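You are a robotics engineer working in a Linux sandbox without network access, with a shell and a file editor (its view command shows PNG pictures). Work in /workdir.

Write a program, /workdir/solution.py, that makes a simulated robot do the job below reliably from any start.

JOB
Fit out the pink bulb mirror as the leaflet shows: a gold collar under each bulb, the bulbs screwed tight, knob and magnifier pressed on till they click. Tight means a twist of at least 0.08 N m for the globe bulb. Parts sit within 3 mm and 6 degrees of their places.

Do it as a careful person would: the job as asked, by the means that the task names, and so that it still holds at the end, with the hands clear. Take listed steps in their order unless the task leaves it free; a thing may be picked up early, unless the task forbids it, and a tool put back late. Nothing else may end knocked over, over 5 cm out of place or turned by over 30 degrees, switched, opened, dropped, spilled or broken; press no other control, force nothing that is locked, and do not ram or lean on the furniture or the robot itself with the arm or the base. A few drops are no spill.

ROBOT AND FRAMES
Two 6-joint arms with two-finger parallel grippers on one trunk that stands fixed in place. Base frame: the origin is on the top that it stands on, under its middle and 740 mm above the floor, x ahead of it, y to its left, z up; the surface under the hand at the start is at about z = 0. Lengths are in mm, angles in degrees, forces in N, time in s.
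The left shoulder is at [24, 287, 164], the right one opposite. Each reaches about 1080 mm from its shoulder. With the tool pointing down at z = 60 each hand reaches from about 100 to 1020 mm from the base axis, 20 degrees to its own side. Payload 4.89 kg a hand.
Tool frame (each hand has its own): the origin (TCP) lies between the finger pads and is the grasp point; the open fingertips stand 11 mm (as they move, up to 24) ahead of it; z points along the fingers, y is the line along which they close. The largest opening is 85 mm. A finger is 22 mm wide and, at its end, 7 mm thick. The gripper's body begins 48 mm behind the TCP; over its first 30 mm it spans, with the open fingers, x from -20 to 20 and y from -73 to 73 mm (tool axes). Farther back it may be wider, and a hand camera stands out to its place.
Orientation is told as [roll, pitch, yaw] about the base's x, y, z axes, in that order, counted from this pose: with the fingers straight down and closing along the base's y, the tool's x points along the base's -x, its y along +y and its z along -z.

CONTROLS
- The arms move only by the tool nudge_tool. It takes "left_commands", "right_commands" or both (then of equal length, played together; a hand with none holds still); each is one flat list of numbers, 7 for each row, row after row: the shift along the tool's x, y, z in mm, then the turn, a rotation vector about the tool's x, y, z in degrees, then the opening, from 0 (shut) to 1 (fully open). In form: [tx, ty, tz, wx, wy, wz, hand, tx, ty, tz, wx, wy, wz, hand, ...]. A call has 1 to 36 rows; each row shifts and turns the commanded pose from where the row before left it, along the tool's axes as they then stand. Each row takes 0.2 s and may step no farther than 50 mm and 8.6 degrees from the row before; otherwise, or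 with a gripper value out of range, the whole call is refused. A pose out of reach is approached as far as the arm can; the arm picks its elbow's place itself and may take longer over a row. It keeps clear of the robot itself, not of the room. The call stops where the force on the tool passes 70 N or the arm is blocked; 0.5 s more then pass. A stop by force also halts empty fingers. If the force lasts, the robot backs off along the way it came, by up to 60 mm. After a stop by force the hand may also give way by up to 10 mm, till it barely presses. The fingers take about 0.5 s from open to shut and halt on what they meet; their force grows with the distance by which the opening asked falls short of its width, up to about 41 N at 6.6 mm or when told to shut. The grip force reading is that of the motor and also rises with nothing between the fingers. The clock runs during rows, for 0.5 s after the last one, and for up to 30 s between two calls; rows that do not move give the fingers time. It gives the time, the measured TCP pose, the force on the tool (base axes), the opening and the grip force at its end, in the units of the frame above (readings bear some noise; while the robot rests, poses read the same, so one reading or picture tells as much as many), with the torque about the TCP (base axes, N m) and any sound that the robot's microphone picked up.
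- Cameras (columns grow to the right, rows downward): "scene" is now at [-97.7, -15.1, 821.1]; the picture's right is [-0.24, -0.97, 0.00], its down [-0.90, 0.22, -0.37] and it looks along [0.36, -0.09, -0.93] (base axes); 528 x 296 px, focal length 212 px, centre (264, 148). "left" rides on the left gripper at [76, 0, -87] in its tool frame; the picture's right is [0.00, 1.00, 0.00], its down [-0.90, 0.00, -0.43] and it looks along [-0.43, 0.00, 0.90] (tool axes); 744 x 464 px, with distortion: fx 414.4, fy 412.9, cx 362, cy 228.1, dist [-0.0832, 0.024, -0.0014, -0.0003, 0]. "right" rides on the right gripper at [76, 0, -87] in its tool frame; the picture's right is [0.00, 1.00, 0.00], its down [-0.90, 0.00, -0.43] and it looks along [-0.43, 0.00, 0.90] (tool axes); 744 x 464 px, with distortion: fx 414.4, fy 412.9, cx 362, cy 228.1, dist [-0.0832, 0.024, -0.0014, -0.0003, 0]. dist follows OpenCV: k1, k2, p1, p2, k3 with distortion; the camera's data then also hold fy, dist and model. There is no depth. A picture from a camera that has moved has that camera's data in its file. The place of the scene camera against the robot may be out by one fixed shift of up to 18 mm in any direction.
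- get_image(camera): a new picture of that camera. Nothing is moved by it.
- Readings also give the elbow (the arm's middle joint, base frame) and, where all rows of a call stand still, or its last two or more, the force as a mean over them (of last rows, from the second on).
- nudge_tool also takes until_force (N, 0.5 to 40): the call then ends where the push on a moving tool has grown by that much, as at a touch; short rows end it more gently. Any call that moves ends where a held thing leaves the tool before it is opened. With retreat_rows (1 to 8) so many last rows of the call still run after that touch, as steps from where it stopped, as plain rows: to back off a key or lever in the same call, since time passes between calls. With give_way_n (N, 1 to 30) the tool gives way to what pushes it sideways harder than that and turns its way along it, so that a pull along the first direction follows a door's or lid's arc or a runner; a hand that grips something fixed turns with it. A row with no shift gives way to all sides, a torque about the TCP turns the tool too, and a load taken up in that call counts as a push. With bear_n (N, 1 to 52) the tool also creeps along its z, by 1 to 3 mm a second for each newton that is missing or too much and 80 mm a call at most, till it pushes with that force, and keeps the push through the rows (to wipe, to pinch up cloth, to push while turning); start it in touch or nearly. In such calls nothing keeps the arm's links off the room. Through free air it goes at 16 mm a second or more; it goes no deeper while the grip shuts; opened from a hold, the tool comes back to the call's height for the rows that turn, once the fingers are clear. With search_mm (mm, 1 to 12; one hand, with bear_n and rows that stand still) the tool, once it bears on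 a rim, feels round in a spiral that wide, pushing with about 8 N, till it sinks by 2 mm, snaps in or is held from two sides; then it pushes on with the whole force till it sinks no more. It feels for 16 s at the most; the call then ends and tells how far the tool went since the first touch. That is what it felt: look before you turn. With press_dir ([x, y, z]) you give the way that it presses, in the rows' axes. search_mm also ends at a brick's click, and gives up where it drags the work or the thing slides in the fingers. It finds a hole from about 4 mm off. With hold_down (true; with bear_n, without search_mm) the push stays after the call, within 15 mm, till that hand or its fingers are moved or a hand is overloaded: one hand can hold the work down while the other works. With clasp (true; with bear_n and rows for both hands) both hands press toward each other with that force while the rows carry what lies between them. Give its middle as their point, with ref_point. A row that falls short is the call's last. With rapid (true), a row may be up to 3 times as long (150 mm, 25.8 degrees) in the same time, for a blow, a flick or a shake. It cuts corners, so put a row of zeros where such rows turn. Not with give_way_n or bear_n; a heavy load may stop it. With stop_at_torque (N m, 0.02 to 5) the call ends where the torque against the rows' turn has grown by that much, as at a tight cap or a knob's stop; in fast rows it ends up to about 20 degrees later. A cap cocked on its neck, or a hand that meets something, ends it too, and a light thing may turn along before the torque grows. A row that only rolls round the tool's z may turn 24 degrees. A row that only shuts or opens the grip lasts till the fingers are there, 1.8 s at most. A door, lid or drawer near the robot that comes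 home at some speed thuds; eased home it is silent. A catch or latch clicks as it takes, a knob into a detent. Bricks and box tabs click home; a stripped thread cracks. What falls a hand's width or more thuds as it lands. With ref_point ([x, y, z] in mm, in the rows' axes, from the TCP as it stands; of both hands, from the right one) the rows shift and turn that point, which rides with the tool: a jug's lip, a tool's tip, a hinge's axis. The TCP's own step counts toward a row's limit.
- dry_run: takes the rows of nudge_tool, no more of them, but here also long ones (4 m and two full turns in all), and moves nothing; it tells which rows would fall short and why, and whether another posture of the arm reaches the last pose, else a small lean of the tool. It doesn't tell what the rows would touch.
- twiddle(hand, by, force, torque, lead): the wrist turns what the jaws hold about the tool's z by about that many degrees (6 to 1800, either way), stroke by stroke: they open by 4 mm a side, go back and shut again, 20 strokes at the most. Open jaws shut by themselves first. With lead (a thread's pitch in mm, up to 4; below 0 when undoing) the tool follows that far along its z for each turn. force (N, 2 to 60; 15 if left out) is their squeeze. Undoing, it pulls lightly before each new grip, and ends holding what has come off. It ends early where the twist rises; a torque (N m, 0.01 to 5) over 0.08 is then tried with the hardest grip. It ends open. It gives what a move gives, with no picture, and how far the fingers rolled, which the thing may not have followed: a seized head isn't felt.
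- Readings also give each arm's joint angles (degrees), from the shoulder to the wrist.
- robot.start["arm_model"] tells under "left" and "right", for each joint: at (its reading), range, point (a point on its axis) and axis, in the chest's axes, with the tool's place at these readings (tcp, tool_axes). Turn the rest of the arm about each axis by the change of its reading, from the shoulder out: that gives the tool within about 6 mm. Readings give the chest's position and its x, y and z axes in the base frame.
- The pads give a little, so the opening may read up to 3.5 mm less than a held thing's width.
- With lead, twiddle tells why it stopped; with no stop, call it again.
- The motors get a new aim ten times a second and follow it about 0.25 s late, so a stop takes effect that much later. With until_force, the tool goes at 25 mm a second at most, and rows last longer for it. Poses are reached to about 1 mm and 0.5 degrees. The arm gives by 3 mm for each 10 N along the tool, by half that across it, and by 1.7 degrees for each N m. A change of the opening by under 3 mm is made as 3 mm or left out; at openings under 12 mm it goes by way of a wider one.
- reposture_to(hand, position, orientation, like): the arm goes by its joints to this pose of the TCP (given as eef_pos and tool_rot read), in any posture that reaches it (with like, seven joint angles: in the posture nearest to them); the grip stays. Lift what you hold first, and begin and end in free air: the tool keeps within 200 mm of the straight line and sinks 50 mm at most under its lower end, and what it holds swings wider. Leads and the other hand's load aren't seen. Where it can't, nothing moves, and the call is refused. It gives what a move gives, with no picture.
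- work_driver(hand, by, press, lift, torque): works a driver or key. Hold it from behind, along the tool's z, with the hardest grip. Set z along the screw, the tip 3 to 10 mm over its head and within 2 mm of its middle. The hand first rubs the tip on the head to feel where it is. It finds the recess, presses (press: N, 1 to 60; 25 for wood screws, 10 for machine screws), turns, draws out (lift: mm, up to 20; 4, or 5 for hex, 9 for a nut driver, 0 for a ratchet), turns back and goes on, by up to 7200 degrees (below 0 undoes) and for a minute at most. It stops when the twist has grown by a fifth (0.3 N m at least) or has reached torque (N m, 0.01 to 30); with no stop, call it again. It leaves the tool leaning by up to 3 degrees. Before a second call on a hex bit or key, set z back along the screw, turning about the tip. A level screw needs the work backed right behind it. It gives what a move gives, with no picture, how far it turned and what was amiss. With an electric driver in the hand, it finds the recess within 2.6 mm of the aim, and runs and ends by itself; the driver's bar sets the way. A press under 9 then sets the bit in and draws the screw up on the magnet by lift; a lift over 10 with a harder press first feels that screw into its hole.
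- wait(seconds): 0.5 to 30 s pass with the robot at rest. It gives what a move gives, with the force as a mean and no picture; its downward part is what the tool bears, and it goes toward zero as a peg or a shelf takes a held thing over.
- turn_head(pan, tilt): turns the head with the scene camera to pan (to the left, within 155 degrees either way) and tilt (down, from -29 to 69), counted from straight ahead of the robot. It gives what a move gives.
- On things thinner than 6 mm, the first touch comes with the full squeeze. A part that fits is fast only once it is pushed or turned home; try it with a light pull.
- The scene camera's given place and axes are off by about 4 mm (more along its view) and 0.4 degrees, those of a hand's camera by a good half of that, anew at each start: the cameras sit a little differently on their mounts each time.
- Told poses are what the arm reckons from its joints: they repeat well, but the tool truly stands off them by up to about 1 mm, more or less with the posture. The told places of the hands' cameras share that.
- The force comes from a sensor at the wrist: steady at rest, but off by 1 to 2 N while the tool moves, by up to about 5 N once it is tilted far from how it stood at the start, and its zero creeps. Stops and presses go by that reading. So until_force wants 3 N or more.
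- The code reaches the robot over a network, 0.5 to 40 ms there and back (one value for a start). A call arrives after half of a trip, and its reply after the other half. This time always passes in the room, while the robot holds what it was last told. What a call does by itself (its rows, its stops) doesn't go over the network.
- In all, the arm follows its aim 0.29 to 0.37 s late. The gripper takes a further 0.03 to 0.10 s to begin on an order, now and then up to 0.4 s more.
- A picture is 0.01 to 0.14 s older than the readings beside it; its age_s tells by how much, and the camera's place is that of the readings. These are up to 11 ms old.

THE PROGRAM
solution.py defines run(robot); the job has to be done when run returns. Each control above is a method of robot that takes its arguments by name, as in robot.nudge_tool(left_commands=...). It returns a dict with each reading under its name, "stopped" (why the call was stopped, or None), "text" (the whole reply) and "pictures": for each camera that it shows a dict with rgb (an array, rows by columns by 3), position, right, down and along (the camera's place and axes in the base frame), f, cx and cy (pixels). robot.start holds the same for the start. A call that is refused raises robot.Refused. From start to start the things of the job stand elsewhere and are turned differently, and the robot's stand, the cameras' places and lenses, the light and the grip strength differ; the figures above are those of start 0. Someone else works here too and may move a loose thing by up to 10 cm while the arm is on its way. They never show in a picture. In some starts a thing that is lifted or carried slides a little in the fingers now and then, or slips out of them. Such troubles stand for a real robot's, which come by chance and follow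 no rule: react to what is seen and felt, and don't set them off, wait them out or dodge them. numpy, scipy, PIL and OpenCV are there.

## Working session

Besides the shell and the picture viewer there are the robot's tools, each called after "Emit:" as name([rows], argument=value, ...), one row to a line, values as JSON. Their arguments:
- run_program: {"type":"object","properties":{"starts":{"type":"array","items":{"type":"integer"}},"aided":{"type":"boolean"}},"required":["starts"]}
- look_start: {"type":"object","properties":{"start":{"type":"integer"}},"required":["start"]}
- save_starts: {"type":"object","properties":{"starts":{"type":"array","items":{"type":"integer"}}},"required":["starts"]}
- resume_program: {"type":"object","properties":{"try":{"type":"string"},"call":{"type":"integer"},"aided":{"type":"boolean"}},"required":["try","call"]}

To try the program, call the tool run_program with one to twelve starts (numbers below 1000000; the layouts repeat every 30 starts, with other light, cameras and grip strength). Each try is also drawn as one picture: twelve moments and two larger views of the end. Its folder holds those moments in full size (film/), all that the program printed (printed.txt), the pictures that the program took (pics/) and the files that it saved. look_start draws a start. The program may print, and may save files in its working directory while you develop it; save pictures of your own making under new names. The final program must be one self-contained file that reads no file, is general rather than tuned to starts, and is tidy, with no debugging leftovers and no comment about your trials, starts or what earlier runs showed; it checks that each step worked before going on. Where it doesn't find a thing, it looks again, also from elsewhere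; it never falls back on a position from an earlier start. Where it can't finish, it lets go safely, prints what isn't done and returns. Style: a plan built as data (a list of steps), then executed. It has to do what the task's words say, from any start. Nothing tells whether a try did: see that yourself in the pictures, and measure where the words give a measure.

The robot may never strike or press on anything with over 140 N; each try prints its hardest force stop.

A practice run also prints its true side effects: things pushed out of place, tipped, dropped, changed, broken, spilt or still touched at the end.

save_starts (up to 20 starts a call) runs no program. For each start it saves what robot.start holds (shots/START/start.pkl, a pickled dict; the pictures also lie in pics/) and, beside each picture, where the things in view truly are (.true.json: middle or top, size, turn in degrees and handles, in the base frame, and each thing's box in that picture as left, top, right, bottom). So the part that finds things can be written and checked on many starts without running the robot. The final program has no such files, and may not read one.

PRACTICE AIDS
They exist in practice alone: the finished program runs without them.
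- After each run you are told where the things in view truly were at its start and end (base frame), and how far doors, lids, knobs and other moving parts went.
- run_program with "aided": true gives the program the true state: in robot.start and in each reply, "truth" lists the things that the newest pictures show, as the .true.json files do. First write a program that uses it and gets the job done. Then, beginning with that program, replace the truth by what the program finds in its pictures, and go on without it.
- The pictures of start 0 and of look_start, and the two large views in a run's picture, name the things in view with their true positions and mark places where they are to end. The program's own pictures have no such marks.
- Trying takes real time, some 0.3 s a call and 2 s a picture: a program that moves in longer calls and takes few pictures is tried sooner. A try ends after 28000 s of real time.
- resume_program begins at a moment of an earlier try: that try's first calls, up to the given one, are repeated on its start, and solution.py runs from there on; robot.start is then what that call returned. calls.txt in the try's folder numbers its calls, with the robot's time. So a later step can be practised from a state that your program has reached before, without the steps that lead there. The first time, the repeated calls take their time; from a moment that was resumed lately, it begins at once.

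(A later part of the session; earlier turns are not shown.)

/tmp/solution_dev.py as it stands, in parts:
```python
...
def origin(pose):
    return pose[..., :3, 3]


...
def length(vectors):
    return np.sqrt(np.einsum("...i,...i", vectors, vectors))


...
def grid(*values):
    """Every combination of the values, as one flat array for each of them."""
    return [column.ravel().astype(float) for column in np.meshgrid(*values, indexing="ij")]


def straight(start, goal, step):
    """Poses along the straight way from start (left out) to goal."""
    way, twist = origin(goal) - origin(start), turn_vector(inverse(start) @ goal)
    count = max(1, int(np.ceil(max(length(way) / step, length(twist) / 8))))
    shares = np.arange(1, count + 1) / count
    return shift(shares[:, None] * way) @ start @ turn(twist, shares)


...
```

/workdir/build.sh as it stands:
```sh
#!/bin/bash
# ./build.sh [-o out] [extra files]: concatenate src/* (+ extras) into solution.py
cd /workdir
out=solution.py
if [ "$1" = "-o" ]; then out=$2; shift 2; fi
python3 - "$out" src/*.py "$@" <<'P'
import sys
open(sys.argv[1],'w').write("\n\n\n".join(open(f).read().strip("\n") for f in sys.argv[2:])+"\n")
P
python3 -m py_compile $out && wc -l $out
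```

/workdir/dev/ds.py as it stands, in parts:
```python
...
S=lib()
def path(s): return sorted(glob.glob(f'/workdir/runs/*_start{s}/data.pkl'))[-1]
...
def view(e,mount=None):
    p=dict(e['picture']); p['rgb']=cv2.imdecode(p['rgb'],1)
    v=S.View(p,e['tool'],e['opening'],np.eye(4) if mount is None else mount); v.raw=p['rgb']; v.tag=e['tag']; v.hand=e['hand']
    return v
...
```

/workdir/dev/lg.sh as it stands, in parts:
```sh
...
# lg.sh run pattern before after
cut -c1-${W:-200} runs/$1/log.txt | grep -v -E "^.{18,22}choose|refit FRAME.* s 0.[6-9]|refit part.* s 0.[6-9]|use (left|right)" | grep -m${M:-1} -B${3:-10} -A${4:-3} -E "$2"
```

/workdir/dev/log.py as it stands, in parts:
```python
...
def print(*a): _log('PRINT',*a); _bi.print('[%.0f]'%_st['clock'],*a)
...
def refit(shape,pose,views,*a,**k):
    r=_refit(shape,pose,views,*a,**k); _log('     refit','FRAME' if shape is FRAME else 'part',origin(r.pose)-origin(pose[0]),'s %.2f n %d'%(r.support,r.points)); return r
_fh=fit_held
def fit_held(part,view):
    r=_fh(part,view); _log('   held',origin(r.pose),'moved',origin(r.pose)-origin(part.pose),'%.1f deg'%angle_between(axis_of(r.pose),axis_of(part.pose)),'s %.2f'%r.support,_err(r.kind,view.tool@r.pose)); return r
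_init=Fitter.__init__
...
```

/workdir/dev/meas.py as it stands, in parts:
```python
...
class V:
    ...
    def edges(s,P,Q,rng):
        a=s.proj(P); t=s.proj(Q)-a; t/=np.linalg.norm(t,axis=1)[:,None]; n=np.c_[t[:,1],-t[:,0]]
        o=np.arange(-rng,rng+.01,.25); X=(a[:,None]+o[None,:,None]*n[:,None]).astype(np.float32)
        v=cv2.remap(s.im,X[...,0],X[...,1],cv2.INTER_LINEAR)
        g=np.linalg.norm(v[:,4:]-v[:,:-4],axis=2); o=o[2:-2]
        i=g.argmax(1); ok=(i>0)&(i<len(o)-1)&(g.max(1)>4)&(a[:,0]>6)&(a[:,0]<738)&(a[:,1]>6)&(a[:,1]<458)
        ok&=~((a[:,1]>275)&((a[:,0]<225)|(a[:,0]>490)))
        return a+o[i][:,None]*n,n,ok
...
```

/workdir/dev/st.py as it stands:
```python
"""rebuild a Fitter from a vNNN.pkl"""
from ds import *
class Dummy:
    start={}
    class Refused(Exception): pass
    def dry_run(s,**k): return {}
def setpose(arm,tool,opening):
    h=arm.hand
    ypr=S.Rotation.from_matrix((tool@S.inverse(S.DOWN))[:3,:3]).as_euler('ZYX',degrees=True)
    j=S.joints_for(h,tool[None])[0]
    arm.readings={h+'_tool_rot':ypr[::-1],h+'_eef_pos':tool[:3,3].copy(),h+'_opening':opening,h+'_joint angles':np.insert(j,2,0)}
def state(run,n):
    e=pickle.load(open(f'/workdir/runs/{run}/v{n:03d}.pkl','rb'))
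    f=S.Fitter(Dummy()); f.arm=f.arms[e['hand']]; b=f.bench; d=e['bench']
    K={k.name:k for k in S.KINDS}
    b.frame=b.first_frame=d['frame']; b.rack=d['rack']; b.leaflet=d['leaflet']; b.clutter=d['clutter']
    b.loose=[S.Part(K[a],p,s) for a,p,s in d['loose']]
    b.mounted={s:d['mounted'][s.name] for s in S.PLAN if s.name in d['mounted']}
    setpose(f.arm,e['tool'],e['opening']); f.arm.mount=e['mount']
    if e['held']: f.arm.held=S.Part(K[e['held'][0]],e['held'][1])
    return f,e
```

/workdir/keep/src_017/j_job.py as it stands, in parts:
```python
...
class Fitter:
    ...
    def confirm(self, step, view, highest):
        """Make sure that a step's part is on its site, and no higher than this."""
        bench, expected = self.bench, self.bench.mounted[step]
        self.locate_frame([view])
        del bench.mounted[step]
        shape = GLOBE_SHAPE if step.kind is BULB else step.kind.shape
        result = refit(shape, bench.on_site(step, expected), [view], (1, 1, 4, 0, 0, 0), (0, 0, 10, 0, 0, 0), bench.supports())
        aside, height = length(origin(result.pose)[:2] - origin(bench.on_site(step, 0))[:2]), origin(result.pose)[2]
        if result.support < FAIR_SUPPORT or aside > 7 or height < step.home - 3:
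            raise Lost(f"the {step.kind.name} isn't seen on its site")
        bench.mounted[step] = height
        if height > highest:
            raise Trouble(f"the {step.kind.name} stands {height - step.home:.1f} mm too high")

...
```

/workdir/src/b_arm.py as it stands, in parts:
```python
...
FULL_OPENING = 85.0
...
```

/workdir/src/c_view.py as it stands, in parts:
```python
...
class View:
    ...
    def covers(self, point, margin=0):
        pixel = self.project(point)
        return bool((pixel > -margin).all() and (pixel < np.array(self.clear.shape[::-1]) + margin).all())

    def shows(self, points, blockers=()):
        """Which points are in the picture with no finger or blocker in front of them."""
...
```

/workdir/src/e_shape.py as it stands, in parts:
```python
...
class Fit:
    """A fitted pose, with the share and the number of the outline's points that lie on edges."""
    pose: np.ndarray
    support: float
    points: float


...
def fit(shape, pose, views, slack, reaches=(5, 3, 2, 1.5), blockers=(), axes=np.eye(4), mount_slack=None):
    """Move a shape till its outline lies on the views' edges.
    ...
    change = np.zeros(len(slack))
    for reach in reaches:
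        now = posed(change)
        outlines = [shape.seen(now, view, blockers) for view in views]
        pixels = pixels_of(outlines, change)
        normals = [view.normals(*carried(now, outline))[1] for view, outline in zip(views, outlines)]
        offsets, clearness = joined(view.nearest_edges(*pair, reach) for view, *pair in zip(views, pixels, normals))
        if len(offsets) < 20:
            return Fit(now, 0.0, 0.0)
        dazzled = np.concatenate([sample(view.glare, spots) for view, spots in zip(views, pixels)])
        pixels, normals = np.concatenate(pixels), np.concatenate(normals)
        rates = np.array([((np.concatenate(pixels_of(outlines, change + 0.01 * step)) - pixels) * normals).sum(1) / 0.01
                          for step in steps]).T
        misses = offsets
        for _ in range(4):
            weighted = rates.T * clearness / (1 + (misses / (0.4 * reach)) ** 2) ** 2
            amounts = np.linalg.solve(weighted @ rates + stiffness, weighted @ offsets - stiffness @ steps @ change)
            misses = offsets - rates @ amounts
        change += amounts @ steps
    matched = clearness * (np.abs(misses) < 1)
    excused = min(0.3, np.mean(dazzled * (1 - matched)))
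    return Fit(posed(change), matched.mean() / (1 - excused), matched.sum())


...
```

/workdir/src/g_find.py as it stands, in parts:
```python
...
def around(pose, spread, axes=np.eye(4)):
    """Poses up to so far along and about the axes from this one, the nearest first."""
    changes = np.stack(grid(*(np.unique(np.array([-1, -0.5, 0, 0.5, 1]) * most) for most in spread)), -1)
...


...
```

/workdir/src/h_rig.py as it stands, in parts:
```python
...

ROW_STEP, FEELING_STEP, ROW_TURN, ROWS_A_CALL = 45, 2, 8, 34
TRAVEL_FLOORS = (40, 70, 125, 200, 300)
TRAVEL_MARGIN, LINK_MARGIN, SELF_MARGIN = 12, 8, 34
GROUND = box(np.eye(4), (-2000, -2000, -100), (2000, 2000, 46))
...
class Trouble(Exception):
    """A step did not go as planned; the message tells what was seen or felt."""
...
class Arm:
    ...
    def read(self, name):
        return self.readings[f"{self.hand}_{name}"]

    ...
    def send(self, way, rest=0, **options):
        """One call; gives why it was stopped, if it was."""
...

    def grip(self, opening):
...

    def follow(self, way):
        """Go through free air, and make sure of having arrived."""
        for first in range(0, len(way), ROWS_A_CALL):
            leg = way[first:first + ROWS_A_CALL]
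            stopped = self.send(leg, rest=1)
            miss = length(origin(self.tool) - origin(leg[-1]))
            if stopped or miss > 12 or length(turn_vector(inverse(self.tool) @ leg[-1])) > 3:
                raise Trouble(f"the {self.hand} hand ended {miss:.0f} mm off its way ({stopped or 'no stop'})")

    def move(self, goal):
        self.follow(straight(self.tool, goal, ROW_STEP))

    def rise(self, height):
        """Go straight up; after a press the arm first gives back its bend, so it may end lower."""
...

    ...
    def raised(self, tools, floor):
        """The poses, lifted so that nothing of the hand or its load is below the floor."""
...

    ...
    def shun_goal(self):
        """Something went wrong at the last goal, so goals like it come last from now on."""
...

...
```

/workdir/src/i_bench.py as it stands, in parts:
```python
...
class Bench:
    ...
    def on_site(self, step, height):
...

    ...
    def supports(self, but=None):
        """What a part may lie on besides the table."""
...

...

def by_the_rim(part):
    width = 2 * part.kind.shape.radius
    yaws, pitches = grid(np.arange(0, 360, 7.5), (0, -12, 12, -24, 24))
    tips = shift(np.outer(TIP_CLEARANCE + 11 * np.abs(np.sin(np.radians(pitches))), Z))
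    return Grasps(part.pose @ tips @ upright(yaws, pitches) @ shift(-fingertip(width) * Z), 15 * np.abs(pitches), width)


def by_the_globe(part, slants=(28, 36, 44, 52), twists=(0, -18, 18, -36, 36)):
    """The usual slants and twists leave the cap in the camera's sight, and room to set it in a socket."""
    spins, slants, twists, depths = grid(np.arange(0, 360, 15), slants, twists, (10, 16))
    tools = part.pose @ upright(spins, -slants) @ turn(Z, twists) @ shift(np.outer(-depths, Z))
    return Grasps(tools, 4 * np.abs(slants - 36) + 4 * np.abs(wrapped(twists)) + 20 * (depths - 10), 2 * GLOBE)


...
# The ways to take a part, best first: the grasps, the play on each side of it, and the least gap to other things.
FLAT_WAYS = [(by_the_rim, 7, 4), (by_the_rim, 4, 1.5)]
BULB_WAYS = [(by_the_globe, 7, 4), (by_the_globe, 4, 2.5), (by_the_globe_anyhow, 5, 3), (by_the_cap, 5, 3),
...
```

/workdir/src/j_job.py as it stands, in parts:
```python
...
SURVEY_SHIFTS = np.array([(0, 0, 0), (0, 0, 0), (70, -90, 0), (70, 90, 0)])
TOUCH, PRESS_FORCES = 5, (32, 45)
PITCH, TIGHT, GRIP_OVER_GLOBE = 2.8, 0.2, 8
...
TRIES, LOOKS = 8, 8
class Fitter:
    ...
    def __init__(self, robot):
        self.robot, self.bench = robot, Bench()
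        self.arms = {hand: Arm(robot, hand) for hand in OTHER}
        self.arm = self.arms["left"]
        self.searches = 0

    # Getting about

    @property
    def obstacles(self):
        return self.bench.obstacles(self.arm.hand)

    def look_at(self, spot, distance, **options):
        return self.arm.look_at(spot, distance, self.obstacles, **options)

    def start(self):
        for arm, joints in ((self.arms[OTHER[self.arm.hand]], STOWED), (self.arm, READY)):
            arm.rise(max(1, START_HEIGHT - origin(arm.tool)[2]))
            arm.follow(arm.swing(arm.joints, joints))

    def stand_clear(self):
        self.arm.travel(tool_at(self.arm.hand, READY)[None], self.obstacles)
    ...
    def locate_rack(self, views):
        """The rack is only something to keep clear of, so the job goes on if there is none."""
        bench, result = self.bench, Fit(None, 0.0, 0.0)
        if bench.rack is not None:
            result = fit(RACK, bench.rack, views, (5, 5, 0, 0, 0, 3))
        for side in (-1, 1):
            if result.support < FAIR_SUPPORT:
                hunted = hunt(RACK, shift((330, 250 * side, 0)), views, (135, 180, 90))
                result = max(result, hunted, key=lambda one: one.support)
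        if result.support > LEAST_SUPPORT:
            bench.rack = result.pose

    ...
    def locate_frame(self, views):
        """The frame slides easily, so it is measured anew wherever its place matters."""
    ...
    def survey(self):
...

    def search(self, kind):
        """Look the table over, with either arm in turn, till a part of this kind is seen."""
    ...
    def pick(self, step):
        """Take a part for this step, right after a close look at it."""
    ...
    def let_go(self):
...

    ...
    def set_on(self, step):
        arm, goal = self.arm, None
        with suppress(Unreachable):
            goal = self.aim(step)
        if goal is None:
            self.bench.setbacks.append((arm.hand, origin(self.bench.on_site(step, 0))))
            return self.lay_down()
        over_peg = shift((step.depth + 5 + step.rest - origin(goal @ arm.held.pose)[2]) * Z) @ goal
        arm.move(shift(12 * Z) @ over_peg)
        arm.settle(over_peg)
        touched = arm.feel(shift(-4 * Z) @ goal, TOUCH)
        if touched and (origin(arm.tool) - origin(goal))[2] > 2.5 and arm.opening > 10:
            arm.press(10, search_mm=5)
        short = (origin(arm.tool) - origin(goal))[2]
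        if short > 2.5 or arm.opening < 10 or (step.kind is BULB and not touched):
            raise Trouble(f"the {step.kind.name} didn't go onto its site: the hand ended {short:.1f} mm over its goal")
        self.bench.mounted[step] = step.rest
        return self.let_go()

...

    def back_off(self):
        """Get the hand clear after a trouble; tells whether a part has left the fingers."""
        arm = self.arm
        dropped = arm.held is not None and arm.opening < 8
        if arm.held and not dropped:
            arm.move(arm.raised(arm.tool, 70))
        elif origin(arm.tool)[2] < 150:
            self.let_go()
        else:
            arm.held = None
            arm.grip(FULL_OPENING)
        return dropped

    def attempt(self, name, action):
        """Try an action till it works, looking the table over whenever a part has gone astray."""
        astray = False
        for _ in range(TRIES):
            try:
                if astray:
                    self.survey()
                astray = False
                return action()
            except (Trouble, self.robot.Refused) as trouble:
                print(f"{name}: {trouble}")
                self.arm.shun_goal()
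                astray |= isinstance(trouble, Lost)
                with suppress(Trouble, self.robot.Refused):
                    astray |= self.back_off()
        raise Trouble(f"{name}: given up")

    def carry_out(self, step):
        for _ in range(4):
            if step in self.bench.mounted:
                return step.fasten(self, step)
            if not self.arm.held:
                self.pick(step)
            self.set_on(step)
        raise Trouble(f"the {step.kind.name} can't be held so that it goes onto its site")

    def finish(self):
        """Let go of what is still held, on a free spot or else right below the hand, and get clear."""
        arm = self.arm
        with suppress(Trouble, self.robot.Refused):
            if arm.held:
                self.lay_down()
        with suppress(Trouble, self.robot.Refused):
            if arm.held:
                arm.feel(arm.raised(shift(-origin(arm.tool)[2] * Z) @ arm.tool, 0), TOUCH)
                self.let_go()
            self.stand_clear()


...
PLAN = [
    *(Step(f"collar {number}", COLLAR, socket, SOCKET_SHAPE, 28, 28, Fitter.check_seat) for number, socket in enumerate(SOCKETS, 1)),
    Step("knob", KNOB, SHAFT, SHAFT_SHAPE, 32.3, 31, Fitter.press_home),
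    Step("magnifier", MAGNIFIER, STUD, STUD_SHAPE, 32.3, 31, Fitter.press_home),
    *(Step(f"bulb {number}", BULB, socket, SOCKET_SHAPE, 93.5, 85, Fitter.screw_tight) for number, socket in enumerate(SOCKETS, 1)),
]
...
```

```bash
cd /workdir; cat > dev/sub.py <<'P'
def sub(p,a,b):
    s=open(p).read(); assert s.count(a)==1,(p,a,s.count(a)); open(p,'w').write(s.replace(a,b))
def between(p,a,b):
    s=open(p).read(); i=s.index(a); return s[i:s.index(b,i)]
P
python3 - <<'P'
import sys; sys.path.insert(0,'dev')
from sub import *
sub('src/e_shape.py','''    """A fitted pose, with the share and the number of the outline's points that lie on edges."""
    pose: np.ndarray
    support: float
    points: float
''','''    """A fitted pose, with the share of the outline that lies on edges."""
    pose: np.ndarray
    support: float
''')
sub('src/e_shape.py','return Fit(now, 0.0, 0.0)','return Fit(now, 0.0)')
sub('src/e_shape.py','/ (1 - excused), matched.sum())','/ (1 - excused))')
sub('src/j_job.py','Fit(None, 0.0, 0.0)','Fit(None, 0.0)')
sub('dev/log.py',"'s %.2f n %d'%(r.support,r.points)","'s %.2f'%r.support")
# guarded short moves
sub('src/h_rig.py','''    def follow(self, way):
        """Go through free air, and make sure of having arrived."""
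        for first in range(0, len(way), ROWS_A_CALL):
            leg = way[first:first + ROWS_A_CALL]
            stopped = self.send(leg, rest=1)
''','''    def follow(self, way, **options):
        """Go through free air, and make sure of having arrived."""
        for first in range(0, len(way), ROWS_A_CALL):
            leg = way[first:first + ROWS_A_CALL]
            stopped = self.send(leg, rest=1, **options)
''')
sub('src/h_rig.py','''    def move(self, goal):
        self.follow(straight(self.tool, goal, ROW_STEP))
''','''    def move(self, goal):
        """Go a short way straight, among things: slowly, and only till something is met."""
        self.follow(straight(self.tool, goal, ROW_STEP), until_force=BUMP)
''')
sub('src/h_rig.py','''ROW_STEP, FEELING_STEP, ROW_TURN, ROWS_A_CALL = 45, 2, 8, 34
''','''ROW_STEP, FEELING_STEP, ROW_TURN, ROWS_A_CALL = 45, 2, 8, 34
TOUCH, BUMP = 5, 10
''')
sub('src/j_job.py','TOUCH, PRESS_FORCES = 5, (32, 45)','PRESS_FORCES = (32, 45)')
sub('src/h_rig.py','''    @property
    def load(self):''','''    @property
    def has_dropped(self):
        return self.held is not None and self.opening < 10

    @property
    def load(self):''')
sub('src/j_job.py','''        if touched and (origin(arm.tool) - origin(goal))[2] > 2.5 and arm.opening > 10:''','''        if touched and (origin(arm.tool) - origin(goal))[2] > 2.5 and not arm.has_dropped:''')
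sub('src/j_job.py','''        if short > 2.5 or arm.opening < 10 or''','''        if short > 2.5 or arm.has_dropped or''')
sub('src/j_job.py',between('src/j_job.py','    def back_off(self):','    def finish(self'),'''    def back_off(self):
        """Get the hand clear after a trouble."""
        arm = self.arm
        if arm.held and not arm.has_dropped:
            arm.rise(max(1, origin(arm.raised(arm.tool, 70) - arm.tool)[2]))
        elif origin(arm.tool)[2] < 150:
            self.let_go()
        else:
            arm.held = None
            arm.grip(FULL_OPENING)

    def attempt(self, name, action):
        """Try an action till it works, looking the table over whenever a part has gone astray."""
        astray = False
        for _ in range(TRIES):
            try:
                if astray:
                    self.survey()
                astray = False
                return action()
            except (Trouble, self.robot.Refused) as trouble:
                print(f"{name}: {trouble}")
                self.arm.shun_goal()
                astray |= isinstance(trouble, Lost) or self.arm.has_dropped
                with suppress(Trouble, self.robot.Refused):
                    self.back_off()
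        raise Trouble(f"{name}: given up")

    def carry_out(self, step):
        """Fetch, set on and fasten. A part that falls right over its site counts as being there till a look tells."""
        bench = self.bench
        for _ in range(4):
            if step in bench.mounted:
                return step.fasten(self, step)
            if not self.arm.held:
                self.pick(step)
            try:
                self.set_on(step)
            except Trouble:
                if self.arm.has_dropped and length(origin(self.arm.tool - bench.on_site(step, 0))[:2]) < 50:
                    bench.mounted[step] = step.rest
                raise
        raise Trouble(f"the {step.kind.name} can't be held so that it goes onto its site")

''')
sub('src/i_bench.py','''def by_the_rim(part):
    width = 2 * part.kind.shape.radius
    yaws, pitches = grid(np.arange(0, 360, 7.5), (0, -12, 12, -24, 24))
''','''def by_the_rim(part, pitches=(0, -10, 10)):
    width = 2 * part.kind.shape.radius
    yaws, pitches = grid(np.arange(0, 360, 7.5), pitches)
''')
sub('src/i_bench.py','''def by_the_globe(part, slants''','''def by_the_rim_aslant(part):
    return by_the_rim(part, (-17, 17, -24, 24))


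def by_the_globe(part, slants''')
sub('src/i_bench.py','FLAT_WAYS = [(by_the_rim, 7, 4), (by_the_rim, 4, 1.5)]','FLAT_WAYS = [(by_the_rim, 7, 4), (by_the_rim, 4, 1.5), (by_the_rim_aslant, 4, 1.5)]')
P
cd dev; cat > g2.py <<'P'
"""confirm hypotheses on all saved pictures near sites: part support / peg support for present and absent"""
from st import *
import re,collections,sys
res=collections.defaultdict(list)
steps={s.name:s for s in S.PLAN}
def both(f,v,st,h):
    b=f.bench; site=b.on_site(st,0); others=b.supports(but=st)
    r=S.refit(S.GLOBE_SHAPE if st.kind is S.BULB else st.kind.shape,S.around(b.on_site(st,h),(0,0,10,0,0,0)),[v],(1,1,4,0,0,0),others)
    aside=S.length((S.origin(r.pose)-S.origin(site))[:2]); z=S.origin(r.pose)[2]
    return r.support, aside<7 and z>st.home-3, S.fit(st.peg,site,[v],(1,1,0,0,0,0),blockers=others).support
for d in sorted(glob.glob('/workdir/runs/020_*'))[int(sys.argv[1])::2]:
    run=d.split('/')[-1]
    for l in open(d+'/log.txt'):
        m=re.search(r'\] confirm (.*) v(\d+) ',l)
        if "isn't seen on its site" in l: break
        if not m: continue
        st=steps[m[1]]; n=int(m[2]); f,e=state(run,n); v=view(e,e['mount']); b=f.bench
        try: f.locate_frame([v])
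        except Exception: print('frame?',run,n); continue
        res[st.kind.name,'present'].append((*both(f,v,st,b.mounted[st]),run,n))
        # absent: the same site's bulb when the collar is being confirmed; other bare sites in view
        if st.kind is S.COLLAR:
            bs=steps[st.name.replace('collar','bulb')]
            res['bulb','absent'].append((*both(f,v,bs,bs.rest),run,n))
            for o in S.PLAN[:7]:
                if o not in b.mounted and v.covers(S.origin(b.on_site(o,35)),-80) and v.shows(S.origin(b.on_site(o,35))[None])[0]:
                    res[o.kind.name,'absent'].append((*both(f,v,o,o.rest),run,n))
pickle.dump(dict(res),open(f'/tmp/g2_{sys.argv[1]}.pkl','wb'))
P
(OMP_NUM_THREADS=1 python3 g2.py 0 & OMP_NUM_THREADS=1 python3 g2.py 1; wait); python3 - <<'P'
import pickle,numpy as np,collections
np.set_printoptions(precision=2,suppress=True,linewidth=200)
r=collections.defaultdict(list)
for i in(0,1):
    for k,v in pickle.load(open(f'/tmp/g2_{i}.pkl','rb')).items(): r[k]+=v
for k,v in sorted(r.items()):
    a=np.array([x[:3] for x in v],float)
    print(k,len(a),'part',np.percentile(a[:,0],[0,5,50,95,100]),'peg',np.percentile(a[:,2],[0,5,50,95,100]),'seen',((a[:,0]>.55)&(a[:,1]>0)).sum(),'bare',(a[:,2]>np.maximum(.55,a[:,0]+.2)).sum())
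P
```

```text
('bulb', 'absent') 60 part [0.03 0.05 0.1  0.21 0.3 ] peg [0.69 0.73 0.89 0.96 0.97] seen 0 bare 60
('bulb', 'present') 107 part [0.66 0.76 0.88 0.97 0.99] peg [0.02 0.11 0.27 0.65 0.75] seen 107 bare 0
('collar', 'absent') 14 part [0.14 0.15 0.19 0.28 0.33] peg [0.85 0.88 0.96 0.98 0.99] seen 0 bare 14
('collar', 'present') 60 part [0.78 0.79 0.85 0.9  0.91] peg [0.63 0.65 0.79 0.85 0.88] seen 60 bare 0
('knob', 'absent') 7 part [0.06 0.06 0.1  0.12 0.13] peg [0.   0.24 0.86 0.95 0.96] seen 0 bare 6
('knob', 'present') 24 part [0.72 0.74 0.81 0.89 0.9 ] peg [0.02 0.02 0.06 0.16 0.19] seen 24 bare 0
('magnifier', 'absent') 5 part [0.02 0.03 0.05 0.07 0.07] peg [0.79 0.82 0.93 0.95 0.95] seen 0 bare 5
('magnifier', 'present') 24 part [0.87 0.89 0.94 0.97 0.97] peg [0.   0.   0.09 0.2  0.22] seen 24 bare 0
```

```bash
cd /workdir; ./build.sh dev/log.py
```

```text
1800 solution.py
```

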